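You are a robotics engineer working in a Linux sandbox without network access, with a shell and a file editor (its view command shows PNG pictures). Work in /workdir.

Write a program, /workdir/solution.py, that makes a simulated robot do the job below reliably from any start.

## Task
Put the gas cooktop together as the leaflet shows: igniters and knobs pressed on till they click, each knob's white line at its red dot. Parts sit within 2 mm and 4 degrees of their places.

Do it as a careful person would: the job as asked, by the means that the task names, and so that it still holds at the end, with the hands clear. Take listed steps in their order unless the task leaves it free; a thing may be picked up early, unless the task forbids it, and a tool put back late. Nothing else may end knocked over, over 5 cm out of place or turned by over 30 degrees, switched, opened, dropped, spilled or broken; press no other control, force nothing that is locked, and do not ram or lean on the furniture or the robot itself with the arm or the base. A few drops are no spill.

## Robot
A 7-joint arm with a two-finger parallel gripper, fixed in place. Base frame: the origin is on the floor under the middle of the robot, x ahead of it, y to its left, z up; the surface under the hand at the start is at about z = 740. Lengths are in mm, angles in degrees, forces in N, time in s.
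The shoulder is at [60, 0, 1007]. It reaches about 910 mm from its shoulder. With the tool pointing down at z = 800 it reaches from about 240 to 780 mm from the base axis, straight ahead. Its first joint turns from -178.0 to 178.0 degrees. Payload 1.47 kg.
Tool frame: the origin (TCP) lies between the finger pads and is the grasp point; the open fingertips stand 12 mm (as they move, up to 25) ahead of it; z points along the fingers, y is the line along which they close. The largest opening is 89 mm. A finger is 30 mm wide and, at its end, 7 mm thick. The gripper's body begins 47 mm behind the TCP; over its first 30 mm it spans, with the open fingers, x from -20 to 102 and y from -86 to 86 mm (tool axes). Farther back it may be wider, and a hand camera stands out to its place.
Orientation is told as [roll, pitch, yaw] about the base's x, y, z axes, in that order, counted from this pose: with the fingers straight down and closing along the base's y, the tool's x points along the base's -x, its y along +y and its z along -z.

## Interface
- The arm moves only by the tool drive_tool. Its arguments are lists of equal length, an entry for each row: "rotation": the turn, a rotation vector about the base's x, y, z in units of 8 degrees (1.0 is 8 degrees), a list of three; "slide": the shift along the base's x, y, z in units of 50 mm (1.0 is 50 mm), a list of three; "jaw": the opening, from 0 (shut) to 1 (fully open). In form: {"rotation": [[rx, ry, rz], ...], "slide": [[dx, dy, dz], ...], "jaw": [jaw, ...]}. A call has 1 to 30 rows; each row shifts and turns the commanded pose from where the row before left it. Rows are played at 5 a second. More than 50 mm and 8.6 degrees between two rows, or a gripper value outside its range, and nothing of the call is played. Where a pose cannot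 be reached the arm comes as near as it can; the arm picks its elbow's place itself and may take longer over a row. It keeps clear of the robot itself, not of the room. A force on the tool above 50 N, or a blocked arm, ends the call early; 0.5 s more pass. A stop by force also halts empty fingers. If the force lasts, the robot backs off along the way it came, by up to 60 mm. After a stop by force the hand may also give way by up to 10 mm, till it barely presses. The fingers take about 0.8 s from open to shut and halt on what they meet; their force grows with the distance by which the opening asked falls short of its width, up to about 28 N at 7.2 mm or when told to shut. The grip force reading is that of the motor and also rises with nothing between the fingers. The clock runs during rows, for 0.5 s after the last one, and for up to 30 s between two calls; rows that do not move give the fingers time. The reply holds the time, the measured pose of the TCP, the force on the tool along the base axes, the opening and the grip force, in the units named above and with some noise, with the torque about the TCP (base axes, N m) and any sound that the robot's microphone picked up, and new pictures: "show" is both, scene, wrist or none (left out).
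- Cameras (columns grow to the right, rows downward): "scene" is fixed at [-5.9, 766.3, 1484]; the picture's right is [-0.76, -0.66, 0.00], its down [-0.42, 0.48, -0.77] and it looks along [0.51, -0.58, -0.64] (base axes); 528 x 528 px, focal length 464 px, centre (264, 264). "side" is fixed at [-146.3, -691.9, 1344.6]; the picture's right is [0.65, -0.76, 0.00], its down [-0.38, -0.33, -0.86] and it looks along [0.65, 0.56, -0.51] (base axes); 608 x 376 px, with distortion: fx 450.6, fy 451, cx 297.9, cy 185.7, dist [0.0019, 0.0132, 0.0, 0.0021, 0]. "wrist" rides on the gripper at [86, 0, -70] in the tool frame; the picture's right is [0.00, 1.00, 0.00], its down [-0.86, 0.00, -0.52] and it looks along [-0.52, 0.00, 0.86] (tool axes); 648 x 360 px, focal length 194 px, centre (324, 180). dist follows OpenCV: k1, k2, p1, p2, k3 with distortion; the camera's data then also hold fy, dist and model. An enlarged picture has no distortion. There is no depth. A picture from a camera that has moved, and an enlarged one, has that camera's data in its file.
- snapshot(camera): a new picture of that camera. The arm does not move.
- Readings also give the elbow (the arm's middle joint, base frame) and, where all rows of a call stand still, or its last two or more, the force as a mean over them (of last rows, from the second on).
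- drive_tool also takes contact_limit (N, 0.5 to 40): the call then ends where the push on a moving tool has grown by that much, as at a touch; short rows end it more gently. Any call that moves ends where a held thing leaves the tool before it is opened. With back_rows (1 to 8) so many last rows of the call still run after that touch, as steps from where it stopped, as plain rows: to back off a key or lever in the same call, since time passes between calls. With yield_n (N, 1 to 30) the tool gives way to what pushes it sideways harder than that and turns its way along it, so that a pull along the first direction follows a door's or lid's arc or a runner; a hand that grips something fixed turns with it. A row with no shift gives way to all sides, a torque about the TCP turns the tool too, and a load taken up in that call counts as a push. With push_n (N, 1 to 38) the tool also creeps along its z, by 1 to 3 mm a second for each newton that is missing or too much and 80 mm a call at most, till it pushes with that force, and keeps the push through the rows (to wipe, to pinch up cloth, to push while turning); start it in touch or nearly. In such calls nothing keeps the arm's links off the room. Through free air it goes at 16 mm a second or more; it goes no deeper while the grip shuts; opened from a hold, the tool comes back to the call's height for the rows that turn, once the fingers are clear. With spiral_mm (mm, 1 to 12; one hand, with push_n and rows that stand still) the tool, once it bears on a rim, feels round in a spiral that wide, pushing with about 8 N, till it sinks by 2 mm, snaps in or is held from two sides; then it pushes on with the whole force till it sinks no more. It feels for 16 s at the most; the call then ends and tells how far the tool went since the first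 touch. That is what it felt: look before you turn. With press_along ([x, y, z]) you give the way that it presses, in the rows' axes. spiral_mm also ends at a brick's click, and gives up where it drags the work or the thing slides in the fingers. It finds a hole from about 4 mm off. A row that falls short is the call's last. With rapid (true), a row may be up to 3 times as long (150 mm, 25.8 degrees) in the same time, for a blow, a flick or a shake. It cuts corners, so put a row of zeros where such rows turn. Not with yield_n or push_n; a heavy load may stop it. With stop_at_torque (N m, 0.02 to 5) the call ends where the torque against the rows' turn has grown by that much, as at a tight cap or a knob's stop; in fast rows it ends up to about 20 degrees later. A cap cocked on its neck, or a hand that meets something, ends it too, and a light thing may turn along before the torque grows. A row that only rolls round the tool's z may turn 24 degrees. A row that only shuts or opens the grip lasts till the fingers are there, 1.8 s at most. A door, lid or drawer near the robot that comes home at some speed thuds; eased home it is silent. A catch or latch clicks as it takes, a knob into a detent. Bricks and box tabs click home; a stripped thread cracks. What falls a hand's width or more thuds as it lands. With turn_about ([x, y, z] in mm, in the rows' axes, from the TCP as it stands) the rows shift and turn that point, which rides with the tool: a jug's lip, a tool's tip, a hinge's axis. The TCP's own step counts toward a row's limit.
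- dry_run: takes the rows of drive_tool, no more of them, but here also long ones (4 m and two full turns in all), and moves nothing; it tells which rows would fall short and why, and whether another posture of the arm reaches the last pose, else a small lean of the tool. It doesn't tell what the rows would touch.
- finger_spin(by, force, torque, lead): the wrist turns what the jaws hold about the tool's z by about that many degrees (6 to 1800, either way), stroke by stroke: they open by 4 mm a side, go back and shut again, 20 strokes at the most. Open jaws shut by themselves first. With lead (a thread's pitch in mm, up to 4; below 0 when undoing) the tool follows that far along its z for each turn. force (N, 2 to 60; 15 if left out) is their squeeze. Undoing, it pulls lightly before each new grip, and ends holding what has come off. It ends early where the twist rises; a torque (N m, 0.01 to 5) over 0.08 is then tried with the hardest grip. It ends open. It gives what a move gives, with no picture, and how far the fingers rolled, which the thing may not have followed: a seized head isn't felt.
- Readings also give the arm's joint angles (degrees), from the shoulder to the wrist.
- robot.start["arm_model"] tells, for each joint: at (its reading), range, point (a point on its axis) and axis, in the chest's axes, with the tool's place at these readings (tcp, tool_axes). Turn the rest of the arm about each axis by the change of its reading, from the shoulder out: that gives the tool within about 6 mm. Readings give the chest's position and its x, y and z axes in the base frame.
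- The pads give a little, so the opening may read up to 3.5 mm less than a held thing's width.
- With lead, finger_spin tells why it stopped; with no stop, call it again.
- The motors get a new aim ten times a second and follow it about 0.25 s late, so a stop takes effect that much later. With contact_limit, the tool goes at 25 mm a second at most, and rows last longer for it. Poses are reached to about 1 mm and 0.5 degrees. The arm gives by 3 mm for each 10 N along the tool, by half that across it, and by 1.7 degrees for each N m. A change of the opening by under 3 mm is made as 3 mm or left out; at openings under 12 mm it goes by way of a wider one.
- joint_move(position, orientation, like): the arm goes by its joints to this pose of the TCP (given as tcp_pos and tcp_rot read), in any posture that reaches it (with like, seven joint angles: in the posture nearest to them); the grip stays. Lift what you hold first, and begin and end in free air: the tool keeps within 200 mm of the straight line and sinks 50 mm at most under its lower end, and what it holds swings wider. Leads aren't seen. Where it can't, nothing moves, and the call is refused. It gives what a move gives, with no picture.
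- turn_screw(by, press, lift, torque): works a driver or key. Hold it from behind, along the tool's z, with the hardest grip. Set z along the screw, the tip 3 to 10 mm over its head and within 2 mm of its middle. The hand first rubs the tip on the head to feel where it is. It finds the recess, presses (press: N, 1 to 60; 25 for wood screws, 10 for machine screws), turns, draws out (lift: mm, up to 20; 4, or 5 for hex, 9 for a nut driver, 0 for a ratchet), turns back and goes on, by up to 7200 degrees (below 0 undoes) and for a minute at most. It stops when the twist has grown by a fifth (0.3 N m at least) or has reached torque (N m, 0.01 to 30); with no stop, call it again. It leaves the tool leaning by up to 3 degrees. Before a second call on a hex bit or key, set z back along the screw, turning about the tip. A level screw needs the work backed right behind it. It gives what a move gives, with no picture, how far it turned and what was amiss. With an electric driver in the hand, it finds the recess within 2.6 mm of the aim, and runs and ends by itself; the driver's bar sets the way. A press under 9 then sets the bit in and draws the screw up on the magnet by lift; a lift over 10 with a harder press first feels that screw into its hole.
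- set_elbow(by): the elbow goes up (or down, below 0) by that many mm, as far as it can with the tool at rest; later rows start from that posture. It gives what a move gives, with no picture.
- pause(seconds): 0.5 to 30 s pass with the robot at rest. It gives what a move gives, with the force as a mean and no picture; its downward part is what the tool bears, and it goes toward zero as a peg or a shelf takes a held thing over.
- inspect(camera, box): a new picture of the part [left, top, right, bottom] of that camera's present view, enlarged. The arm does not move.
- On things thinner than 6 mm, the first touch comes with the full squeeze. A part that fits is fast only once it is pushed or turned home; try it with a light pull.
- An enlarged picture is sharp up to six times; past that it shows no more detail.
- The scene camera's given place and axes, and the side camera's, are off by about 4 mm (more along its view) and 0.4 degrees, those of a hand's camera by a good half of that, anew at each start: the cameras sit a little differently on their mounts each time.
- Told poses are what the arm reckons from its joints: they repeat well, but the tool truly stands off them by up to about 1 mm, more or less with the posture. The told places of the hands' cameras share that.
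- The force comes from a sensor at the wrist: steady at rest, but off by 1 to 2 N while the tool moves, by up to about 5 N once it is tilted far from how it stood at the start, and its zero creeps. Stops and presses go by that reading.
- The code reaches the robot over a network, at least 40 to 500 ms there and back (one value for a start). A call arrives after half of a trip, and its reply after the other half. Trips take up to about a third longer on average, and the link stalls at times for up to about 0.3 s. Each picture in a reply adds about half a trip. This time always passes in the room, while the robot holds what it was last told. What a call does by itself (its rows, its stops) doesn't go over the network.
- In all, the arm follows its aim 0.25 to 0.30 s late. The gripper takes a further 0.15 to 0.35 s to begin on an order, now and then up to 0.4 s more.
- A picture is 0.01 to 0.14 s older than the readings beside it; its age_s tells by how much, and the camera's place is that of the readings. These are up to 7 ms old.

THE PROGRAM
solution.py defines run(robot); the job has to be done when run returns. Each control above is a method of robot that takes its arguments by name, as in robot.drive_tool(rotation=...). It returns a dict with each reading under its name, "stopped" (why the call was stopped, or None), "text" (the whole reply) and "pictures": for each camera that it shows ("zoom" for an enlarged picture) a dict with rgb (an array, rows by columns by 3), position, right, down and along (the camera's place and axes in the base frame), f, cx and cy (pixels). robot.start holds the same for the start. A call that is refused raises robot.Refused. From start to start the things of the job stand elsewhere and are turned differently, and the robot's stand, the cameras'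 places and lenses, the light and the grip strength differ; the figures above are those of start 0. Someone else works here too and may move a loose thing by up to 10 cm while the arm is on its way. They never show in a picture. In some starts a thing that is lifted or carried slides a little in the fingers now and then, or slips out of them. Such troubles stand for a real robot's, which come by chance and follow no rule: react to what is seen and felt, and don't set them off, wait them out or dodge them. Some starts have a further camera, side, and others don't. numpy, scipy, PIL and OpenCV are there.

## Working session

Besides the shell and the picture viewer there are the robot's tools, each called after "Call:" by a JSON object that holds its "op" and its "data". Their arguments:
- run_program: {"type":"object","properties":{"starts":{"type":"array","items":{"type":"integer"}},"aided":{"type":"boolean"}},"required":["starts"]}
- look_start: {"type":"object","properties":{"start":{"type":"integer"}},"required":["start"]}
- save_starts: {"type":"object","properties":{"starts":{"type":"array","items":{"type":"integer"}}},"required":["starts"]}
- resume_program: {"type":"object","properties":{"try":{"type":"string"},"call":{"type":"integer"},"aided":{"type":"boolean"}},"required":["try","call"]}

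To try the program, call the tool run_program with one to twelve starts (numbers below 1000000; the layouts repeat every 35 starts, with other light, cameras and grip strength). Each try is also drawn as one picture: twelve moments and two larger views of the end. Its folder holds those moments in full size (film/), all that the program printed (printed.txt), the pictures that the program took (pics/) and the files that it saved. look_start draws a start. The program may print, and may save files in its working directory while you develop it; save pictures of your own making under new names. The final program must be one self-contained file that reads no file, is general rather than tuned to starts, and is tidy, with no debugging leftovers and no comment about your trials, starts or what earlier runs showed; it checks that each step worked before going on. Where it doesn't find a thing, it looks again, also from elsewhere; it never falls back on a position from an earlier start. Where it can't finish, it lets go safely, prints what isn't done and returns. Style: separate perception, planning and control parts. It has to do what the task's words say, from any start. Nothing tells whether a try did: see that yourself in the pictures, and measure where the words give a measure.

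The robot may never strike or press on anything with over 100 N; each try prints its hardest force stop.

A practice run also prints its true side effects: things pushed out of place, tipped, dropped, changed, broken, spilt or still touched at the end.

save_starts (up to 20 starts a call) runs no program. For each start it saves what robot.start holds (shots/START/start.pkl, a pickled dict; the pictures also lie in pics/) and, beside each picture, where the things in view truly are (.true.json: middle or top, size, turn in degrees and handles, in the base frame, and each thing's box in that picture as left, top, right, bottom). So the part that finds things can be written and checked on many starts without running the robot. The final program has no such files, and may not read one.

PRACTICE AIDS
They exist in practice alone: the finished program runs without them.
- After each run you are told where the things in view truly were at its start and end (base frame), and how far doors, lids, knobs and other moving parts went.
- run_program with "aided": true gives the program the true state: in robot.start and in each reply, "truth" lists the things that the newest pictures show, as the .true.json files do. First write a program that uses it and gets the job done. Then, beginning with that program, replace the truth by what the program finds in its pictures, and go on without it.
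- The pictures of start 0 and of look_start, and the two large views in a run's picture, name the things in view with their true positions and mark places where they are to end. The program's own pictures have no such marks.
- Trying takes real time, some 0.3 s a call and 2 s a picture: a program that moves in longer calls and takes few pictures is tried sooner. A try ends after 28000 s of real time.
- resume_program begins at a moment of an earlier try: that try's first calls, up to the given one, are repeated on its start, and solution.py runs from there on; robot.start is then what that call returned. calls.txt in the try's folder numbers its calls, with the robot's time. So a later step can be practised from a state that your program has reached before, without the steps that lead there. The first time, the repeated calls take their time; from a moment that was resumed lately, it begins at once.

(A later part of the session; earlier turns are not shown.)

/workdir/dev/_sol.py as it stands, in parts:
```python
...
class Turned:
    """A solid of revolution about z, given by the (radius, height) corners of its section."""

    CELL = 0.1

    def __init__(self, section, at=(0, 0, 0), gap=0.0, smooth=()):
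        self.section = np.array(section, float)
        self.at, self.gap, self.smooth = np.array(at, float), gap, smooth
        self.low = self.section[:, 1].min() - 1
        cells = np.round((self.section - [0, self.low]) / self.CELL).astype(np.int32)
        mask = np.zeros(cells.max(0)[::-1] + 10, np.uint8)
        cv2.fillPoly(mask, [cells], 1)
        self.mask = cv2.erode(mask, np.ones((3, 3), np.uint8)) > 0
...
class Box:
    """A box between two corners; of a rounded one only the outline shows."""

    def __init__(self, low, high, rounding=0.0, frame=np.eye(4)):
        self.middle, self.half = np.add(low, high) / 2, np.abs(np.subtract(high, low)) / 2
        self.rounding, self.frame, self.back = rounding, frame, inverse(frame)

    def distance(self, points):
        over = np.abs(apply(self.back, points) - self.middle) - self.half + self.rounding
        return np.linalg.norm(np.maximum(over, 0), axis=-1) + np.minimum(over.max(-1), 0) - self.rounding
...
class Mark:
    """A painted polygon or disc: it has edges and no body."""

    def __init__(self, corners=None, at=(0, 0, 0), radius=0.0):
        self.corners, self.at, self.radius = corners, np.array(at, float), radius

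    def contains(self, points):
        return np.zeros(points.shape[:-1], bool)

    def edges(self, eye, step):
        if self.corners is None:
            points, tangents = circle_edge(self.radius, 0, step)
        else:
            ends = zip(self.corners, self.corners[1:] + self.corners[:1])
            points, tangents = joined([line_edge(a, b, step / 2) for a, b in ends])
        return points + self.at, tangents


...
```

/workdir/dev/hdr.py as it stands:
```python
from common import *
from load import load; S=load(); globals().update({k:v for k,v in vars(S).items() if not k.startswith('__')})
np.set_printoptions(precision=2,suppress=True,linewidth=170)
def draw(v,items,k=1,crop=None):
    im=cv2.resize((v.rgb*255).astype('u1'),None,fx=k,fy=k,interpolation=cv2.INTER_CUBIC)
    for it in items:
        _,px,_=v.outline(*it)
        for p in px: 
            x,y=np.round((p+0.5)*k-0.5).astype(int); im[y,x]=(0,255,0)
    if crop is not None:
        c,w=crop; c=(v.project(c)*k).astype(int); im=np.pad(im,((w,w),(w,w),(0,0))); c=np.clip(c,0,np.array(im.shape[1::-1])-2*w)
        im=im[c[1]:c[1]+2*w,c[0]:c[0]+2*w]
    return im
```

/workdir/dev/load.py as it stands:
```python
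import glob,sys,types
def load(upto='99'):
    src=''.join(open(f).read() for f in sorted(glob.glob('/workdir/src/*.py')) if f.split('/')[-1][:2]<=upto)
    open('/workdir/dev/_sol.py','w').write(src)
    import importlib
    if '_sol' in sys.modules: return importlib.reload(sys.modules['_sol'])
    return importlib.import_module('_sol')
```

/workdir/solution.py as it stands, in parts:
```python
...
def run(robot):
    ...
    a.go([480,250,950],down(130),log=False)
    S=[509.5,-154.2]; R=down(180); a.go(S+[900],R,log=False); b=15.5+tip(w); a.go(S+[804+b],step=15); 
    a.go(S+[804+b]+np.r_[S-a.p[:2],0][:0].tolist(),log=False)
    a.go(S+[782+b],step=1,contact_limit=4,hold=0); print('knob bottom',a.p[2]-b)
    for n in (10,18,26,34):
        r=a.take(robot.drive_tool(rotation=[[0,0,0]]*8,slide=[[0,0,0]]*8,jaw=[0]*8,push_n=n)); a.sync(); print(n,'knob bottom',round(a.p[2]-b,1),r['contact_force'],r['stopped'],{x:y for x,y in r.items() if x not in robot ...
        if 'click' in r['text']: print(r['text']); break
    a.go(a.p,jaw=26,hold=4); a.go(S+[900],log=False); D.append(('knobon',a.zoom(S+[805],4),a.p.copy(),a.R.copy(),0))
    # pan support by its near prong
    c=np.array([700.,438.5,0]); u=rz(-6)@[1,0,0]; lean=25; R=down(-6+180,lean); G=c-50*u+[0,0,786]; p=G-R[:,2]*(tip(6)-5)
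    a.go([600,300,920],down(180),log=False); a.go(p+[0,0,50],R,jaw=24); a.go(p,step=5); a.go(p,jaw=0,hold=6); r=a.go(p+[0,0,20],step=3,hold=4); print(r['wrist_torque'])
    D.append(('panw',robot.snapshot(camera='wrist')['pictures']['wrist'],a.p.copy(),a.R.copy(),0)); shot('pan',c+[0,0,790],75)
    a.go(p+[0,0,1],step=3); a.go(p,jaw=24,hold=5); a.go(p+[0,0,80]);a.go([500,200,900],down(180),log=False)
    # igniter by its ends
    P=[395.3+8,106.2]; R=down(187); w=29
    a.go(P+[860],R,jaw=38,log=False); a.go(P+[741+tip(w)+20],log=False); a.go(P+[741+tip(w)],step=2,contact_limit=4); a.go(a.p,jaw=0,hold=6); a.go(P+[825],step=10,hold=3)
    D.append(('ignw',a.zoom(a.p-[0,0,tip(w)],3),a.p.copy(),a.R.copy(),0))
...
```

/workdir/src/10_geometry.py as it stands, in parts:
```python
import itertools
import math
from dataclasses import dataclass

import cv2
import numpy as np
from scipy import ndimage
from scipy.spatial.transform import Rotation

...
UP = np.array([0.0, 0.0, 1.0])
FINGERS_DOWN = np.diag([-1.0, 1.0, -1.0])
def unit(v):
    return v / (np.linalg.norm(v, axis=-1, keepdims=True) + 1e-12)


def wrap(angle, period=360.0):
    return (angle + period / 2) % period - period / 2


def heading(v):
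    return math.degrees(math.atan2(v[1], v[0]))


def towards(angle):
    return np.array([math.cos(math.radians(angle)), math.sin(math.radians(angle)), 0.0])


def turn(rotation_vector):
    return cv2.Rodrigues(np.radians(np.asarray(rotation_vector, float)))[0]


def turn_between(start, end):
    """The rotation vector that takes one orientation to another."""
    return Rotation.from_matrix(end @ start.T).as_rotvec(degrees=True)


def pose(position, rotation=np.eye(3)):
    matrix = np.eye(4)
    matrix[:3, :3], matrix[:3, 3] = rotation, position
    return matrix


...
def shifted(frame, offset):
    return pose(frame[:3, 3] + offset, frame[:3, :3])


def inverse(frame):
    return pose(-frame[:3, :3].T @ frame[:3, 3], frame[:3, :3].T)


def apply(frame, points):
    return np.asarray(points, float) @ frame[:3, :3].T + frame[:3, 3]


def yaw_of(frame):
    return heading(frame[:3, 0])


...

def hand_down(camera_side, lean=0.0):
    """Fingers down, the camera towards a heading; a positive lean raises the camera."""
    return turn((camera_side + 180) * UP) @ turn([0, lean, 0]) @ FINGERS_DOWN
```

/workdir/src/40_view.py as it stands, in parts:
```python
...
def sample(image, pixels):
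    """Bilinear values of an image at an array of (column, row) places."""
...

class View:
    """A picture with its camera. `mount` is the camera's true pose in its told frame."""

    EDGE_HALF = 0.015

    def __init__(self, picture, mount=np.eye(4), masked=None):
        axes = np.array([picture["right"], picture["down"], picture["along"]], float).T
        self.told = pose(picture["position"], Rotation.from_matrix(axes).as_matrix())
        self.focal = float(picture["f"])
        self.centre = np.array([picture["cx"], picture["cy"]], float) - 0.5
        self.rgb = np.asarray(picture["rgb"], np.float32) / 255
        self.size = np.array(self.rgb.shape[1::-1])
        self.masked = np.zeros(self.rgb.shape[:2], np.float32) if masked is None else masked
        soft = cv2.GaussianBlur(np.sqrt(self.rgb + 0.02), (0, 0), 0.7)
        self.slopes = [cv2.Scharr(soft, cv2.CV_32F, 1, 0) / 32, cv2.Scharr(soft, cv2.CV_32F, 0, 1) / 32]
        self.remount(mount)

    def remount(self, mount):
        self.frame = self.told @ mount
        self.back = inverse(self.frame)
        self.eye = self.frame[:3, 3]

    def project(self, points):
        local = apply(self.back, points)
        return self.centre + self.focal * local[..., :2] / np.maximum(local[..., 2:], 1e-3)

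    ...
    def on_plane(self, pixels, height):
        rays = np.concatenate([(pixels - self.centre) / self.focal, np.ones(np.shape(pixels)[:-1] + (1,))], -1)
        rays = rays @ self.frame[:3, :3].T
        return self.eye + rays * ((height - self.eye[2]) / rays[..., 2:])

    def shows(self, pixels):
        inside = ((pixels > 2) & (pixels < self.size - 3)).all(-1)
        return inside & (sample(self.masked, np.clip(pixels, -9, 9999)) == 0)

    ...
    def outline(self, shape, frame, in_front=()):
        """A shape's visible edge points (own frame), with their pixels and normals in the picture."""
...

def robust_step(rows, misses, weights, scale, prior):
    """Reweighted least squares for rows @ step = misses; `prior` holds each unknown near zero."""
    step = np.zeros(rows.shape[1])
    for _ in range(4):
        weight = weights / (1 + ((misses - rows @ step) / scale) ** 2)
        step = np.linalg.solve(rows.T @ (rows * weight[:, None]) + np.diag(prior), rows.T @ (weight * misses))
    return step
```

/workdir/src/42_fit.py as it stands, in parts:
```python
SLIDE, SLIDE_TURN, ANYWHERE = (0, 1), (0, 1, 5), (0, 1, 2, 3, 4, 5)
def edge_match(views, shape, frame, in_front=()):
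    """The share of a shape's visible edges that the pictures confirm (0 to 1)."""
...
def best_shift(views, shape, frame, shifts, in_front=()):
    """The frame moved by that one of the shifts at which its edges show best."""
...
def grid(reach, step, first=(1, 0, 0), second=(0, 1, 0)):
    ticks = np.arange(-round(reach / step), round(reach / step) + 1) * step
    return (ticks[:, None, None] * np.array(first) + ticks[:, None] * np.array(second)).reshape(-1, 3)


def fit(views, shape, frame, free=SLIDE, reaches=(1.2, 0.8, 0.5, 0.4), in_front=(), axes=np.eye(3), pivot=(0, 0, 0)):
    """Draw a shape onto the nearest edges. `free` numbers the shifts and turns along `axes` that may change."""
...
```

```bash
cd /workdir && python - <<'EOF'
import re
s=open('src/10_geometry.py').read()
s=s.replace("import itertools\nimport math\nfrom dataclasses import dataclass\n","import functools\nimport itertools\nimport math\nfrom dataclasses import dataclass, field\n")
s=s.replace("from scipy import ndimage\n","from scipy import ndimage, optimize\n")
s=s.replace('''def hand_down(''','''def flat_distance(a, b):
    return float(np.hypot(*(np.asarray(a)[:2] - np.asarray(b)[:2])))


def moved(frame, change, pivot=(0, 0, 0)):
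    """A frame after a shift and a turn (six numbers, base axes) about a point of its own."""
    rotation = turn(change[3:]) @ frame[:3, :3]
    return pose(apply(frame, pivot) + change[:3] - rotation @ np.asarray(pivot, float), rotation)


def change_between(start, end):
    return np.r_[end[:3, 3] - start[:3, 3], turn_between(start[:3, :3], end[:3, :3])]


def hand_down(''')
open('src/10_geometry.py','w').write(s)
s=open('src/42_fit.py').read()
s=s[s.index('def robust_step'):]
open('src/42_fit.py','w').write(s)
EOF
cat > src/20_solids.py <<'EOF'
# ----------------------------------------------------------------------------
# Solids: they tell how far a point is from them and which edges an eye would see
# ----------------------------------------------------------------------------

NO_POINTS = np.zeros((0, 3))


def line_edge(start, end, step):
    start, end = np.asarray(start, float), np.asarray(end, float)
    count = max(2, round(np.linalg.norm(end - start) / step))
    points = start + np.outer((np.arange(count) + 0.5) / count, end - start)
    return points, np.tile(unit(end - start), (count, 1))


def circle_edge(radius, height, step):
    count = max(12, round(2 * math.pi * radius / step))
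    angle = (np.arange(count) + 0.5) * 2 * math.pi / count
    cos, sin = np.cos(angle), np.sin(angle)
    return np.c_[radius * cos, radius * sin, np.full(count, height)], np.c_[-sin, cos, 0 * cos]


def joined(edges):
    return tuple(np.concatenate(column) for column in zip((NO_POINTS, NO_POINTS), *edges))


def ticks(low, high, spacing):
    return np.linspace(low, high, math.ceil(np.linalg.norm(np.subtract(high, low)) / spacing) + 1)


class Turned:
    """A solid of revolution about z, given by the (radius, height) corners of its section.

    `gap` is the angle of a notch towards +x; the corners numbered in `smooth` show no edge.
    """

    CELL, BORDER = 0.1, 20.0

    def __init__(self, section, at=(0, 0, 0), gap=0.0, smooth=()):
        self.section = np.array(section, float)
        self.sides = list(zip(self.section, np.roll(self.section, -1, 0)))
        self.at, self.gap, self.smooth = np.array(at, float), gap, smooth
        self.distances = self._distance_table(tuple(section))

    @classmethod
    @functools.cache
    def _distance_table(cls, section):
        cells = np.round((np.array(section) + [0, cls.BORDER]) / cls.CELL).astype(np.int32)
        inside = np.zeros(cells.max(0)[::-1] + round(cls.BORDER / cls.CELL), np.uint8)
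        cv2.fillPoly(inside, [cells], 1)
        depth, gap = (cv2.distanceTransform(mask, cv2.DIST_L2, 5) for mask in (inside, 1 - inside))
        return (gap - np.maximum(depth - 1, 0)) * cls.CELL

    def _in_gap(self, points):
        return np.abs(np.degrees(np.arctan2(points[..., 1], points[..., 0]))) < self.gap / 2

    def distance(self, points):
        points = points - self.at
        rows, columns = self.distances.shape
        row = np.clip((points[..., 2] + self.BORDER) / self.CELL + 0.5, 0, rows - 1)
        column = np.minimum(np.hypot(points[..., 0], points[..., 1]) / self.CELL + 0.5, columns - 1)
        distance = self.distances[row.astype(int), column.astype(int)]
        return np.where(self._in_gap(points), np.maximum(distance, 0), distance) if self.gap else distance

    def skin(self, spacing):
        rings = [circle_edge(r, z, spacing) for a, b in self.sides for r, z in ticks(a, b, spacing)[:-1]]
        return joined(rings)[0] + self.at

    def edges(self, eye, step):
        eye = eye - self.at
        found = [circle_edge(r, z, step) for i, (r, z) in enumerate(self.section) if r > 0 and i not in self.smooth]
        for (r0, z0), (r1, z1) in self.sides:
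            if r0 == r1 > 0 and z1 - z0 > 2 and np.hypot(*eye[:2]) > r0:
                spread = math.degrees(math.acos(r0 / np.hypot(*eye[:2])))
                for side in (-1, 1):
                    rim = r0 * towards(heading(eye) + side * spread)
                    found.append(line_edge(rim + z0 * UP, rim + z1 * UP, step))
        points, tangents = joined(found)
        if self.gap:
            keep = ~self._in_gap(points)
            inner, outer, top = self.section[:, 0].min(), *self.section.max(0)
            cuts = [line_edge(inner * way + top * UP, outer * way + top * UP, step / 2)
                    for way in (towards(-self.gap / 2), towards(self.gap / 2))]
            points, tangents = joined([(points[keep], tangents[keep])] + cuts)
        return points + self.at, tangents


class Box:
    """A box between two corners; of a rounded one only the outline shows."""

    def __init__(self, low, high, rounding=0.0, frame=np.eye(4)):
        self.half, self.rounding = np.abs(np.subtract(high, low)) / 2, rounding
        self.frame = frame @ pose(np.add(low, high) / 2)
        self.back = inverse(self.frame)

    def distance(self, points):
        over = np.abs(apply(self.back, points)) - self.half + self.rounding
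        return np.linalg.norm(np.maximum(over, 0), axis=-1) + np.minimum(over.max(-1), 0) - self.rounding

    def skin(self, spacing):
        points = np.stack(np.meshgrid(*(ticks(-h, h, spacing) for h in self.half)), -1).reshape(-1, 3)
        return apply(self.frame, points[(np.abs(points) > self.half - 1e-6).any(1)])

    def edges(self, eye, step):
        eye = apply(self.back, eye)
        core, found = self.half - self.rounding, []
        for axis, signs in itertools.product(range(3), itertools.product((-1, 1), repeat=2)):
            side = np.insert(np.array(signs, float), axis, 0)
            along = np.eye(3)[axis]
            start, end = side * core - along * core, side * core + along * core
            if self.rounding:
                normal = unit(np.cross(along, eye - side * core))
                normal *= np.sign(normal @ side)
                if (normal * side).min() < 0 or core[axis] < 1:
                    continue
                start, end = start + self.rounding * normal, end + self.rounding * normal
            elif (eye * side < self.half).all():
                continue
            found.append(line_edge(start, end, step))
        points, tangents = joined(found)
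        return apply(self.frame, points), tangents @ self.frame[:3, :3].T


class Mark:
    """A painted polygon or disc: it has edges and no body."""

    def __init__(self, corners=None, at=(0, 0, 0), radius=0.0):
        self.corners, self.at, self.radius = corners, np.array(at, float), radius

    def distance(self, points):
        return np.full(points.shape[:-1], np.inf)

    def skin(self, spacing):
        return NO_POINTS

    def edges(self, eye, step):
        if self.corners is None:
            points, tangents = circle_edge(self.radius, 0, step)
        else:
            ends = zip(self.corners, self.corners[1:] + self.corners[:1])
            points, tangents = joined([line_edge(a, b, step / 2) for a, b in ends])
        return points + self.at, tangents


class Shape:
    """A rigid thing made of solids. `step` spaces its edge points and `spacing` the points of its skin."""

    MARCH = np.r_[np.arange(0.3, 3, 0.3), np.arange(3, 12, 0.75), np.arange(12, 60, 2)]

    def __init__(self, solids, step=1.0, spacing=4.0):
        self.solids, self.step = solids, step
        self.skins = [solid.skin(spacing) for solid in solids]
        self.skin = np.concatenate(self.skins)
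        self.bounds = [(solid, skin.min(0) - 1, skin.max(0) + 1)
                       for solid, skin in zip(solids, self.skins) if len(skin)]
        self._seen_from = None, None

    def distance(self, points, cap=20.0):
        """How far each point is from the shape (below zero inside it), up to `cap`."""
        distance = np.full(len(points), cap)
        for solid, low, high in self.bounds:
            near = ((points > low - cap) & (points < high + cap)).all(1)
            if near.any():
                distance[near] = np.minimum(distance[near], solid.distance(points[near]))
        return distance

    def hides(self, points, eye):
        rays = unit(eye - points)
        ends = points + self.MARCH[-1] * rays
        hidden = np.zeros(len(points), bool)
        for solid, low, high in self.bounds:
            near = ~hidden & ((np.maximum(points, ends) > low) & (np.minimum(points, ends) < high)).all(1)
            if near.any():
                steps = points[near, None] + self.MARCH[:, None] * rays[near, None]
                hidden[near] = (solid.distance(steps) < -0.05).any(1)
        return hidden

    def edges(self, eye):
        last_eye, last_edges = self._seen_from
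        if last_eye is not None and np.linalg.norm(eye - last_eye) < 0.01 * np.linalg.norm(eye):
            return last_edges
        points, tangents = joined([solid.edges(eye, self.step) for solid in self.solids])
        seen = ~self.hides(points, eye)
        self._seen_from = eye, (points[seen], tangents[seen])
        return points[seen], tangents[seen]


EOF
cat > src/30_catalogue.py <<'EOF'
# ----------------------------------------------------------------------------
# The product and the hand
# ----------------------------------------------------------------------------
# The cooktop's frame lies in the middle of its top, with x towards its back
# (where the red dots and the igniters are) and y towards the large burner.

BENCH_HEIGHT_GUESS = 740.0
COOKTOP_HEIGHT = 40.0
BURNERS = {"large": np.array([0.0, 150.0, 0.0]), "small": np.array([0.0, -40.0, 0.0])}
SOCKETS = {"large": BURNERS["large"] + [40, 0, 0], "small": BURNERS["small"] + [34, 0, 0]}
STEMS = {"back": np.array([60.0, -195.0, 0.0]), "front": np.array([-60.0, -195.0, 0.0])}
CORNERS = [np.array([x, y, 0.0]) for x in (-76.5, 76.5) for y in (-76.5, 76.5)]
CUPS = [burner + corner for burner in BURNERS.values() for corner in CORNERS]
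DOTS = [stem + [34, 0, 0] for stem in STEMS.values()]
FREE_SPOTS = [np.array([x, 55.0, 0.0]) for x in (-35, 35)]

PLATE = Shape([Box((-145, -250, -COOKTOP_HEIGHT), (145, 250, 0))], 4, 8)
FITTINGS = Shape(
    [Turned([(5.9, 0), (9.5, 0), (9.5, 4.4), (8.4, 5.2), (5.9, 2.5)], at) for at in CUPS]
    + [Turned([(11, 0), (16, 0), (16, 8.7), (14.8, 10), (11, 10)], at) for at in BURNERS.values()]
    + [Turned([(2.75, 0), (5, 0), (5, 7.5), (4.5, 8), (4, 8), (2.75, 6.4)], at) for at in SOCKETS.values()]
    + [Turned([(0, 0), (3, 0), (3, 20), (1.9, 21), (0, 21)], at) for at in STEMS.values()]
    + [Mark(at=at, radius=3.5) for at in DOTS])
LEAFLET = Shape([Box((0, -250, 0), (10, 250, 340), frame=pose((148, 0, -COOKTOP_HEIGHT), turn([0, 15, 0])))], 4, 8)


def burner_base(hub, flange):
    return Shape([
        Turned([(17.6, 0), (hub, 0), (hub, 17.5), (hub - 0.5, 18), (17.6, 18), (16.6, 17), (16.6, 1)], smooth=(1,)),
        Turned([(hub, 0), (hub + 4, 0), (hub + 4, 3.7), (hub, 3.7)], smooth=(0, 1, 2)),
        Turned([(hub + 4, 0), (flange, 0), (flange, 3.7), (hub + 4, 3.7)], gap=22.7, smooth=(0, 3))])


def burner_crown(rim):
    return Shape([Turned([(12, 0), (16, 0), (16, 6), (rim, 6), (rim, 17), (13.1, 17), (12, 15.9)])])


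def burner_cap(rim):
    section = [(0, 0), (11.7, 0), (11.7, 6), (rim - 1, 6), (rim, 7), (rim, 11.3), (rim / 2, 13.3), (0, 14)]
    return Shape([Turned(section, smooth=(6,))])


def pan_support():
    solids = [Turned([(0, 0), (4.5, 0), (4.5, 30), (0, 30)], corner) for corner in CORNERS]
    for side in (upright((0, 0, 0), yaw) for yaw in (0, 90, 180, 270)):
        solids += [Box((73.5, -76.5, 22), (79.5, 76.5, 30), frame=side),
                   Box((73.5, -3, 30), (79.5, 3, 46), frame=side),
                   Box((34, -3, 44), (79.5, 3, 52), frame=side)]
    return Shape(solids, 2.5)


@dataclass(eq=False)
class Kind:
    """A sort of thing. Its frame lies in the middle of its bottom, with z up as it is fitted."""

    name: str
    shape: Shape
    colour: str
    count: int
    rings: tuple = ()       # (radius, height) of the circles that show from above
    width: float = 0.0      # between the fingers
    grip_level: float = 0   # height of the fingertips over its bottom
    seat: float = 0.0       # height of its bottom over the plate, once fitted
    lead_in: float = 0.0    # how far it sinks from first meeting its place to its seat


IGNITER = Kind("igniter", Shape([Turned([(0, 0), (1.45, 0), (2.25, 0.8), (2.25, 7), (4.5, 7), (4.5, 23.9), (2.8, 26.3),
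                                         (1, 26.3), (1, 29.3), (0, 29.3)])], 0.5, 2),
               "white", 2, (), 9, 12, 1, 7)
BASES = {size: Kind(f"{size} burner base", burner_base(hub, flange), "grey", 1,
                    ((flange, 3), (hub, 18), (17.2, 18)), 2 * hub, 6.5, 0, 10)
         for size, hub, flange in (("large", 29, 51), ("small", 23, 45))}
CROWNS = {size: Kind(f"{size} burner crown", burner_crown(rim), "brass", 1,
                     ((rim, 17), (12.6, 17)), 2 * rim, 7.5, 12, 6)
          for size, rim in (("large", 31.2), ("small", 25.2))}
CAPS = {size: Kind(f"{size} burner cap", burner_cap(rim), "black", 1, ((rim, 10),), 2 * rim, 6.5, 23, 6)
        for size, rim in (("large", 31), ("small", 25))}
SEAL = Kind("knob seal", Shape([Turned([(4.8, 0), (12, 0), (13, 1), (13, 8), (12, 9), (4.8, 9), (3.6, 7.8),
                                        (3.6, 1.2)])], 0.6),
            "red", 2, ((12.6, 8), (4.2, 9)), 26, 2, 0, 21)
COLLAR = Kind("knob collar", Shape([Turned([(13.7, 0), (26, 0), (26, 6.9), (23.5, 9.4), (13.7, 9.4)])]),
              "chrome", 2, ((26, 6), (13.7, 9.4)), 52, 1.8, 0, 9)
KNOB = Kind("burner knob", Shape([Turned([(0, 0), (17.9, 0), (19, 1.1), (19, 12.9), (17.9, 14), (0, 14)]),
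                                  Box((-18.1, -5.7, 8), (18.1, 5.7, 27), 2.4),
                                  Mark([(1.9, -1.3, 27.1), (16.6, -1.3, 27.1), (16.6, 1.3, 27.1), (1.9, 1.3, 27.1)])], 0.8),
            "black", 2, ((18.7, 12), (18.7, 2)), 11.4, 15, 10, 11)
SUPPORT = Kind("pan support", pan_support(), "black", 2, (), 6, 41, 0, 5.2)
HOLDER = Kind("igniter holder", Shape([Box((-45.3, -15.8, 0), (45.3, 15.8, 18.5))]
                                      + [Mark(at=(x, 0, 18.5), radius=2.6) for x in (-22.6, 22.6)], 1.5), "wood", 1)
KINDS = [SUPPORT, *BASES.values(), *CROWNS.values(), *CAPS.values(), COLLAR, KNOB, SEAL, HOLDER, IGNITER]

WIDEST_OPENING = 89.0
PAD_HALF_WIDTH = 15.0


def fingertip(opening):
    """How far the fingertips stand ahead of the TCP; the fingers swing on 55 mm links."""
    return math.sqrt(55 ** 2 - (opening / 2 - 8.9) ** 2) - 30.04


@functools.cache
def hand_shape(opening):
    """The hand in the tool frame, at a whole number of mm of opening."""
    tip, half = fingertip(opening), opening / 2
    finger = [(PAD_HALF_WIDTH, 0, 7, tip - 40, tip), (9, 7, 14, tip - 45, tip - 8), (12, 1, 23, tip - 58, tip - 36),
              (9, 0, 38, -70, tip - 50), (9, 0, min(53, 86 - half), -85, tip - 58)]
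    boxes = [Box((-x, side * (half + inner), back), (x, side * (half + outer), front))
             for x, inner, outer, back, front in finger for side in (-1, 1)]
    boxes += [Box((-27, -50, -90), (27, 50, -47)), Box((-38, -52, -200), (38, 52, -90)),
              Box((-61, -18, -122), (-35, 18, -82)), Box((72, -46, -100), (106, 46, -63))]
    shape = Shape(boxes, spacing=10)
    shape.skin = np.concatenate([shape.skin] + [box.skin(3.5) for box in boxes[:4]])
    return shape


EOF
python - <<'EOF'
s=open('/workdir/src/40_view.py').read()
s=s.replace('''    """A picture with its camera. `mount` is the camera's true pose in its told frame."""
''','''    """A picture with its camera. `mount` is the camera's true pose in its told frame."""
''')
s=s.replace("def __init__(self, picture, mount=np.eye(4), masked=None):","def __init__(self, picture, mount=np.eye(4)):")
s=s.replace("""        self.masked = np.zeros(self.rgb.shape[:2], np.float32) if masked is None else masked
        soft = cv2.GaussianBlur(np.sqrt(self.rgb + 0.02), (0, 0), 0.7)
        self.slopes = [cv2.Scharr(soft, cv2.CV_32F, 1, 0) / 32, cv2.Scharr(soft, cv2.CV_32F, 0, 1) / 32]
""","""        self.masked = np.zeros(self.rgb.shape[:2], np.float32)
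        self.soft = cv2.GaussianBlur(np.sqrt(self.rgb + 0.02), (0, 0), 0.7)
        self.slopes = slopes(self.soft)
""")
s=s.replace('''class View:''','''def slopes(image):
    return cv2.Scharr(image, cv2.CV_32F, 1, 0) / 32, cv2.Scharr(image, cv2.CV_32F, 0, 1) / 32


class View:''')
s=s.replace('''    def shows(self, pixels):''','''    def mask(self, shape, frame):
        """Leave out the part of the picture that a near thing covers."""
        for skin in shape.skins:
            points = apply(frame, skin)
            points = points[apply(self.back, points)[:, 2] > 20]
            if len(points) > 2:
                hull = cv2.convexHull(np.round(self.project(points)).astype(np.int32))
                cv2.fillConvexPoly(self.masked, hull, 1)
                cv2.polylines(self.masked, [hull], True, 1, round(self.focal / 40))

    def shows(self, pixels):''')
open('/workdir/src/40_view.py','w').write(s)
EOF
cat > src/44_cooktop.py <<'EOF'
class Plan:
    """A level grid of the base frame: pictures are laid onto it as if seen from straight above."""

    def __init__(self, views, height, step):
        corners = np.concatenate([view.on_plane(view.size * [[0, 0], [0, 1], [1, 0], [1, 1]], height) for view in views])
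        eye = np.mean([view.eye for view in views], 0)
        low, high = np.maximum(corners.min(0), eye - 700), np.minimum(corners.max(0), eye + 700)
        self.step = step
        self.places = np.stack(np.meshgrid(np.arange(low[0], high[0], step), np.arange(low[1], high[1], step)), -1)

    def points(self, height):
        return np.dstack([self.places, np.full(self.places.shape[:2], height)])

    def lay(self, view, image, height):
        """An image of the view as it lies at a height, and where the view shows that plane."""
        pixels = np.clip(view.project(self.points(height)), -9, 9999)
        return sample(image, pixels), ndimage.binary_erosion(view.shows(pixels), iterations=2)

    def grain(self, view, height):
        """The edges at a height as complex numbers: up to 1 in size, with twice their normal's angle."""
        image, shown = self.lay(view, view.soft, height)
        gx, gy = slopes(image)
        grain = ((gx + 1j * gy) ** 2).sum(-1)
        return shown * grain / (np.abs(grain) + View.EDGE_HALF ** 2)

    def rings(self, view, radius, height):
        """For each place, how much of a circle around it shows as an edge (up to 1)."""
        span = np.arange(-math.ceil(radius / self.step) - 2, math.ceil(radius / self.step) + 3)
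        offsets = span + 1j * span[:, None]
        band = np.exp(-((np.abs(offsets) - radius / self.step) / 0.8) ** 2)
        kernel = (band / band.sum() * np.exp(2j * np.angle(offsets))).astype(np.complex64)
        grain = self.grain(view, height)
        return correlate(grain.real, kernel.real) + correlate(grain.imag, kernel.imag)

    def peaks(self, scores, least, apart, count):
        """The (row, column) of the highest local maxima."""
        size = 2 * round(apart / self.step) + 1
        cells = np.argwhere((scores >= least) & (scores == ndimage.maximum_filter(scores, size)))
        return [tuple(cell) for cell in cells[np.argsort(-scores[tuple(cells.T)])[:count]]]


def correlate(image, kernel):
    return cv2.filter2D(image.astype(np.float32), -1, kernel.astype(np.float32), borderType=cv2.BORDER_CONSTANT)


def find_cooktop(views, height):
    """The cooktop's frame from the pattern of its cups and posts, and how well that pattern shows."""
    plan = Plan(views, height, 1.5)
    cups, posts = (ndimage.maximum_filter(np.max([plan.rings(view, radius, height + z) for view in views], 0), 3)
                   for radius, z in ((9.3, 3), (15.6, 8)))
    pattern = [(cups, at) for at in CUPS] + [(posts, at) for at in BURNERS.values()]
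    middle = np.mean(CUPS, 0)
    best = -1.0, None, None
    for yaw in np.arange(0, 180, 1.0):
        total = np.zeros_like(cups)
        for scores, at in pattern:
            offset = np.round(turn(yaw * UP) @ (at - middle) / plan.step)[:2]
            total += cv2.warpAffine(scores, np.c_[np.eye(2), -offset], scores.shape[::-1], flags=cv2.INTER_NEAREST)
        if total.max() > best[0]:
            best = total.max(), yaw, plan.places[np.unravel_index(total.argmax(), total.shape)]
    score, yaw, place = best
    frames = [upright([*place, height], yaw + half_turn) @ pose(-middle) for half_turn in (0, 180)]
    frames = [fit(views, FITTINGS, frame, SLIDE_TURN, (3, 2, 1.5)) for frame in frames]
    frame = max(frames, key=lambda f: edge_match(views, FITTINGS, f) + edge_match(views, PLATE, f))
    return frame, float(score) / len(pattern)


def calibrate(views, cooktop):
    """The camera's mount and the cooktop's frame, from views that differ by a roll of the wrist.

    The height of `cooktop` must be a felt one: pictures cannot tell it from the camera's own.
    """
    sightings = []
    for view in views:
        frame = best_shift([view], FITTINGS, cooktop, grid(7, 0.7))
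        frame = fit([view], FITTINGS, frame, (0, 1, 2, 5), (2.5, 2, 1.5, 1))
        frame = fit([view], FITTINGS, frame, ANYWHERE, (1, 0.7, 0.5, 0.5))
        points, pixels, _ = view.outline(FITTINGS, frame)
        sightings.append((view, points[::10], pixels[::10]))

    def unpack(x):
        return moved(np.eye(4), x[:6]), moved(cooktop, np.insert(x[6:], 2, 0))

    def misses(x):
        mount, frame = unpack(x)
        found = [x[:3] / 10, x[3:6], x[8:10]]
        for view, points, pixels in sightings:
            view.remount(mount)
            found.append((view.project(apply(frame, points)) - pixels).ravel())
        return np.concatenate(found)

    solution = optimize.least_squares(misses, np.zeros(11), diff_step=None, x_scale=1.0)
    mount, frame = unpack(solution.x)
    return mount, upright(frame[:3, 3], yaw_of(frame)), float(np.sqrt(np.mean(misses(solution.x) ** 2)))


EOF
cat > src/50_kinematics.py <<'EOF'
# ----------------------------------------------------------------------------
# Planning
# ----------------------------------------------------------------------------

class Kinematics:
    """The arm's joints for a pose of the tool, with the elbow straight above the line to the wrist."""

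    FREE = [0, 1, 3, 4, 5, 6]

    def __init__(self, start):
        model = start["arm_model"]
        chest = pose(start["chest position"], np.array(start["chest axes"]).T)
        self.at, self.range = np.array(model["at"]), np.array(model["range"])
        self.points = apply(chest, model["point"])
        self.axes = unit(np.array(model["axis"]) @ chest[:3, :3].T)
        self.tool = chest @ pose(model["tcp"], np.array(model["tool_axes"]).T)
        self.shoulder = self.points[1]

    def azimuth(self, point):
        return heading(point - self.shoulder)

    def roll(self, tool):
        """How far the camera is turned from facing away from the shoulder."""
        return wrap(heading(tool[:3, 1]) + 90 - self.azimuth(tool[:3, 3]))

    def forward(self, joints):
        frame, points, axes = np.eye(4), [], []
        for point, axis, angle in zip(self.points, self.axes, joints - self.at):
            points.append(apply(frame, point))
            axes.append(frame[:3, :3] @ axis)
            rotation = turn(axis * angle)
            frame = frame @ pose(point - rotation @ point, rotation)
        return frame @ self.tool, np.array(points), np.array(axes)

    def joints(self, tool):
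        """The joint angles for a pose, or None where it is out of reach."""
        joints = np.array([self.azimuth(tool[:3, 3]), 15, 0, 110, 0, 60, -self.roll(tool)])
        for _ in range(40):
            reached, points, axes = self.forward(joints)
            miss = np.r_[tool[:3, 3] - reached[:3, 3], 200 * cv2.Rodrigues(tool[:3, :3] @ reached[:3, :3].T)[0].ravel()]
            if np.linalg.norm(miss) < 0.5:
                return joints
            rates = np.r_[np.cross(axes, reached[:3, 3] - points).T, 200 * axes.T][:, self.FREE]
            step = np.degrees(np.linalg.solve(rates.T @ rates + 25 * np.eye(6), rates.T @ miss))
            joints[self.FREE] += step * min(1, 20 / np.abs(step).max())
        return None

    def strain(self, tool):
        """Zero for an easy pose; it grows towards a straight elbow or wrist and towards the joints' ends."""
        joints = self.joints(tool)
        if joints is None:
            return np.inf
        elbow, twist, bend, roll = joints[3], abs(joints[4]), joints[5], abs(joints[6])
        if elbow < 32 or elbow > 172 or bend < 12 or roll > 166:
            return np.inf
        return sum(max(0, over) ** 2 for over in ((55 - elbow) / 15, (twist - 60) / 30, (28 - bend) / 10, (roll - 90) / 40))


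EOF
cat > src/60_arm.py <<'EOF'
# ----------------------------------------------------------------------------
# Control: the arm, its fingers and its camera
# ----------------------------------------------------------------------------

class Setback(Exception):
    """A step did not go as planned; it may be tried again."""


class Slipped(Setback):
    """The held thing left the fingers."""


class Arm:
    ROWS_PER_CALL = 30

    def __init__(self, robot):
        self.robot = robot
        self.kinematics = Kinematics(robot.start)
        self.note(robot.start)
        self.jaw = self.opening
        self.mount = np.eye(4)
        self.lens = View(robot.start["pictures"]["wrist"])
        self.camera = inverse(self.tool) @ self.lens.told

    def note(self, reply):
        rotation = Rotation.from_euler("xyz", reply["tcp_rot"], degrees=True).as_matrix() @ FINGERS_DOWN
        self.tool = pose(reply["tcp_pos"], rotation)
        self.opening, self.squeeze = reply["gripper_width"], reply["gripper_force"]
        self.force = np.array(reply["contact_force"], float)
        self.joints = np.array(reply["joint angles"], float)
        self.text, self.stopped = reply.get("text", ""), reply["stopped"]
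        if self.stopped and "left the tool" in self.stopped:
            raise Slipped("it slipped out of the fingers")
        return reply

    @property
    def hand(self):
        return hand_shape(round(self.opening))

    def play(self, poses, **options):
        """Drive through poses, one a row. Tells whether all of them were played."""
        poses = [self.tool] + list(poses)
        rows = np.array([change_between(a, b) for a, b in zip(poses, poses[1:])])
        for first in range(0, len(rows), self.ROWS_PER_CALL):
            call = rows[first:first + self.ROWS_PER_CALL]
            self.note(self.robot.drive_tool(slide=(call[:, :3] / 50).tolist(), rotation=(call[:, 3:] / 8).tolist(),
                                            jaw=[self.jaw / WIDEST_OPENING] * len(call), **options))
            if self.stopped:
                return False
        return True

    def glide(self, target, step=20.0, rest=0, **options):
        """Go straight to a pose, by at most `step` mm a row, and stand there for `rest` rows."""
        change = change_between(self.tool, target)
        count = max(1, math.ceil(np.linalg.norm(change[:3]) / step), math.ceil(np.linalg.norm(change[3:]) / 7))
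        return self.play([moved(self.tool, change * (i + 1) / count) for i in range(count)] + [target] * rest, **options)

    def settle(self, target, within=0.25):
        """Correct the last tenths of a millimetre in free air."""
        for _ in range(4):
            change = change_between(self.tool, target)
            if np.linalg.norm(change[:3]) < within and np.linalg.norm(change[3:]) < within:
                break
            self.glide(target, 8, rest=1)

    def touch(self, target, limit=3.0, step=0.7):
        """Creep towards a pose. Tells whether something was met on the way."""
        return not self.glide(target, step, contact_limit=limit)

    def rest(self, seconds=0.5):
        self.note(self.robot.pause(seconds=seconds))

    def set_jaw(self, opening):
        self.jaw = float(np.clip(opening, 0, WIDEST_OPENING))
        self.play([self.tool] * 3)

    def unwind(self, target):
        """Go to a pose by the joints, into the plain posture."""
        angles = Rotation.from_matrix(target[:3, :3] @ FINGERS_DOWN).as_euler("xyz", degrees=True)
        self.note(self.robot.joint_move(position=target[:3, 3].tolist(), orientation=angles.tolist(),
                                        like=self.kinematics.joints(target).tolist()))

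    def eye_pose(self, eye, point, camera_side):
        """The tool's pose that has the camera at `eye` with `point` in clear view, above the fingers."""
        ahead = (point - eye) @ towards(camera_side)
        squint = math.degrees(math.acos(self.camera[2, 2]))
        rotation = hand_down(camera_side, math.degrees(math.atan2(ahead, eye[2] - point[2])) + squint - 12)
        return pose(eye - rotation @ self.camera[:3, 3], rotation)

    def look(self, point=None, zoom=1.0):
        """A picture from the hand's camera, enlarged around a point."""
        if zoom <= 1:
            reply = self.robot.snapshot(camera="wrist")
            picture = reply["pictures"]["wrist"]
        else:
            self.lens.told = self.tool @ self.camera
            self.lens.remount(self.mount)
            size = np.round(self.lens.size / min(zoom, 6))
            corner = np.clip(np.round(self.lens.project(point) - size / 2), 0, self.lens.size - size)
            reply = self.robot.inspect(camera="wrist", box=np.r_[corner, corner + size].astype(int).tolist())
            picture = reply["pictures"]["zoom"]
        return View(picture, self.mount)


EOF
cat > dev/x1.py <<'EOF'
import pickle,time
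def swing(arm,target):
    K=arm.kinematics; a=arm.tool
    def dec(T):
        side=heading(T[:3,1])+90; return side, hand_down(side).T@T[:3,:3]
    (s0,r0),(s1,r1)=dec(a),dec(target)
    ds=wrap(K.azimuth(target[:3,3])-K.azimuth(a[:3,3]))+K.roll(target)-K.roll(a)
    w=turn_between(r0,r1)
    n=max(1,math.ceil(max(np.linalg.norm(target[:3,3]-a[:3,3])/45,(abs(ds)+np.linalg.norm(w))/8)))
    arm.play([pose(a[:3,3]+t*(target[:3,3]-a[:3,3]),hand_down(s0+t*ds)@turn(w*t)@r0) for t in np.arange(1,n+1)/n]+[target])
    print('swing',np.round(change_between(arm.tool,target),1),arm.joints,arm.stopped)
def run(robot):
    np.set_printoptions(precision=2,suppress=True,linewidth=170)
    arm=Arm(robot); K=arm.kinematics; az=K.azimuth(arm.tool[:3,3]); z=BENCH_HEIGHT_GUESS+COOKTOP_HEIGHT; LOG=[]
    def look(tag,*a):
        v=arm.look(*a); v.mask(arm.hand,arm.tool); LOG.append((tag,arm.tool.copy(),arm.opening,arm.mount.copy())); return v
    views=[]
    for k,d in enumerate((-35,0,35)):
        P=K.shoulder*[1,1,0]+500*towards(az+d)+z*UP
        T=arm.eye_pose(P-60*towards(az+d)+480*UP,P,az+d)
        arm.unwind(T) if k==0 else swing(arm,T)
        views.append(look('first',P,2))
    t=time.process_time(); C,score=find_cooktop(views,z); print('cooktop',C[:3,3],yaw_of(C),score,time.process_time()-t)
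    yaw=yaw_of(C); spot=apply(C,(0,55,0))
    arm.jaw=14
    swing(arm,pose(spot+110*UP,hand_down(yaw)))
    arm.glide(pose(spot+(fingertip(14)+5)*UP,hand_down(yaw)),15,rest=1)
    print('touch',arm.touch(shifted(arm.tool,-12*UP)),arm.force); arm.rest(); zt=arm.tool[2,3]-fingertip(arm.opening); print('plate z',zt,arm.force,arm.opening)
    C[2,3]=zt; views=[]
    arm.glide(pose(spot+110*UP,hand_down(yaw)),25)
    for d in (-105,-35,35,105):
        swing(arm,pose(spot+110*UP,hand_down(yaw+d))); views.append(look('cal'))
    t=time.process_time(); arm.mount,C,rms=calibrate(views,C)
    print('CAL',arm.mount[:3,3],turn_between(np.eye(3),arm.mount[:3,:3]),C[:3,3],yaw_of(C),rms,time.process_time()-t)
    B=upright(K.shoulder*[1,1,0]+(zt-40)*UP,yaw)
    arm.jaw=89
    arm.glide(shifted(arm.tool,150*UP),45)
    for (x,y,ex,ey) in ((690,420,500,380),(380,420,380,390),(360,0,360,0),(380,-420,380,-390),(690,-420,500,-380)):
        P=apply(B,(x,y,0)); swing(arm,arm.eye_pose(apply(B,(ex,ey,500)),P,yaw)); look('survey',P,3)
    things={}
    for t in robot.start['truth']: things[(t['name'],tuple(t['centre']))]=t
    for t in sorted(things.values(),key=lambda t:apply(inverse(B),t['centre'])[1]):
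        P=np.array(t['centre'],float); a=K.azimuth(P); r=flat_distance(P,K.shoulder); big=t['name']=='pan support'
        T=pose(P*[1,1,0]+(zt-40+125)*UP,hand_down(a))
        if big or r>660: T=arm.eye_pose(P-(r-min(r,700))*towards(a)+(300 if big else 200)*UP,P,a)
        swing(arm,T); look(t['name'],P,2)
    pickle.dump((LOG,C),open('log.pkl','wb'))
EOF
cat src/*.py dev/x1.py > solution.py && cd dev && time python -c "
from hdr import *
print(len(hand_shape(20).skin),len(FITTINGS.skin),len(PLATE.skin))"
```

```text
2814 1608 5664Traceback (most recent call last):
  File "<stdin>", line 22, in <module>
ValueError: substring not found

real	0m0.447s
user	0m0.491s
sys	0m0.081s
```

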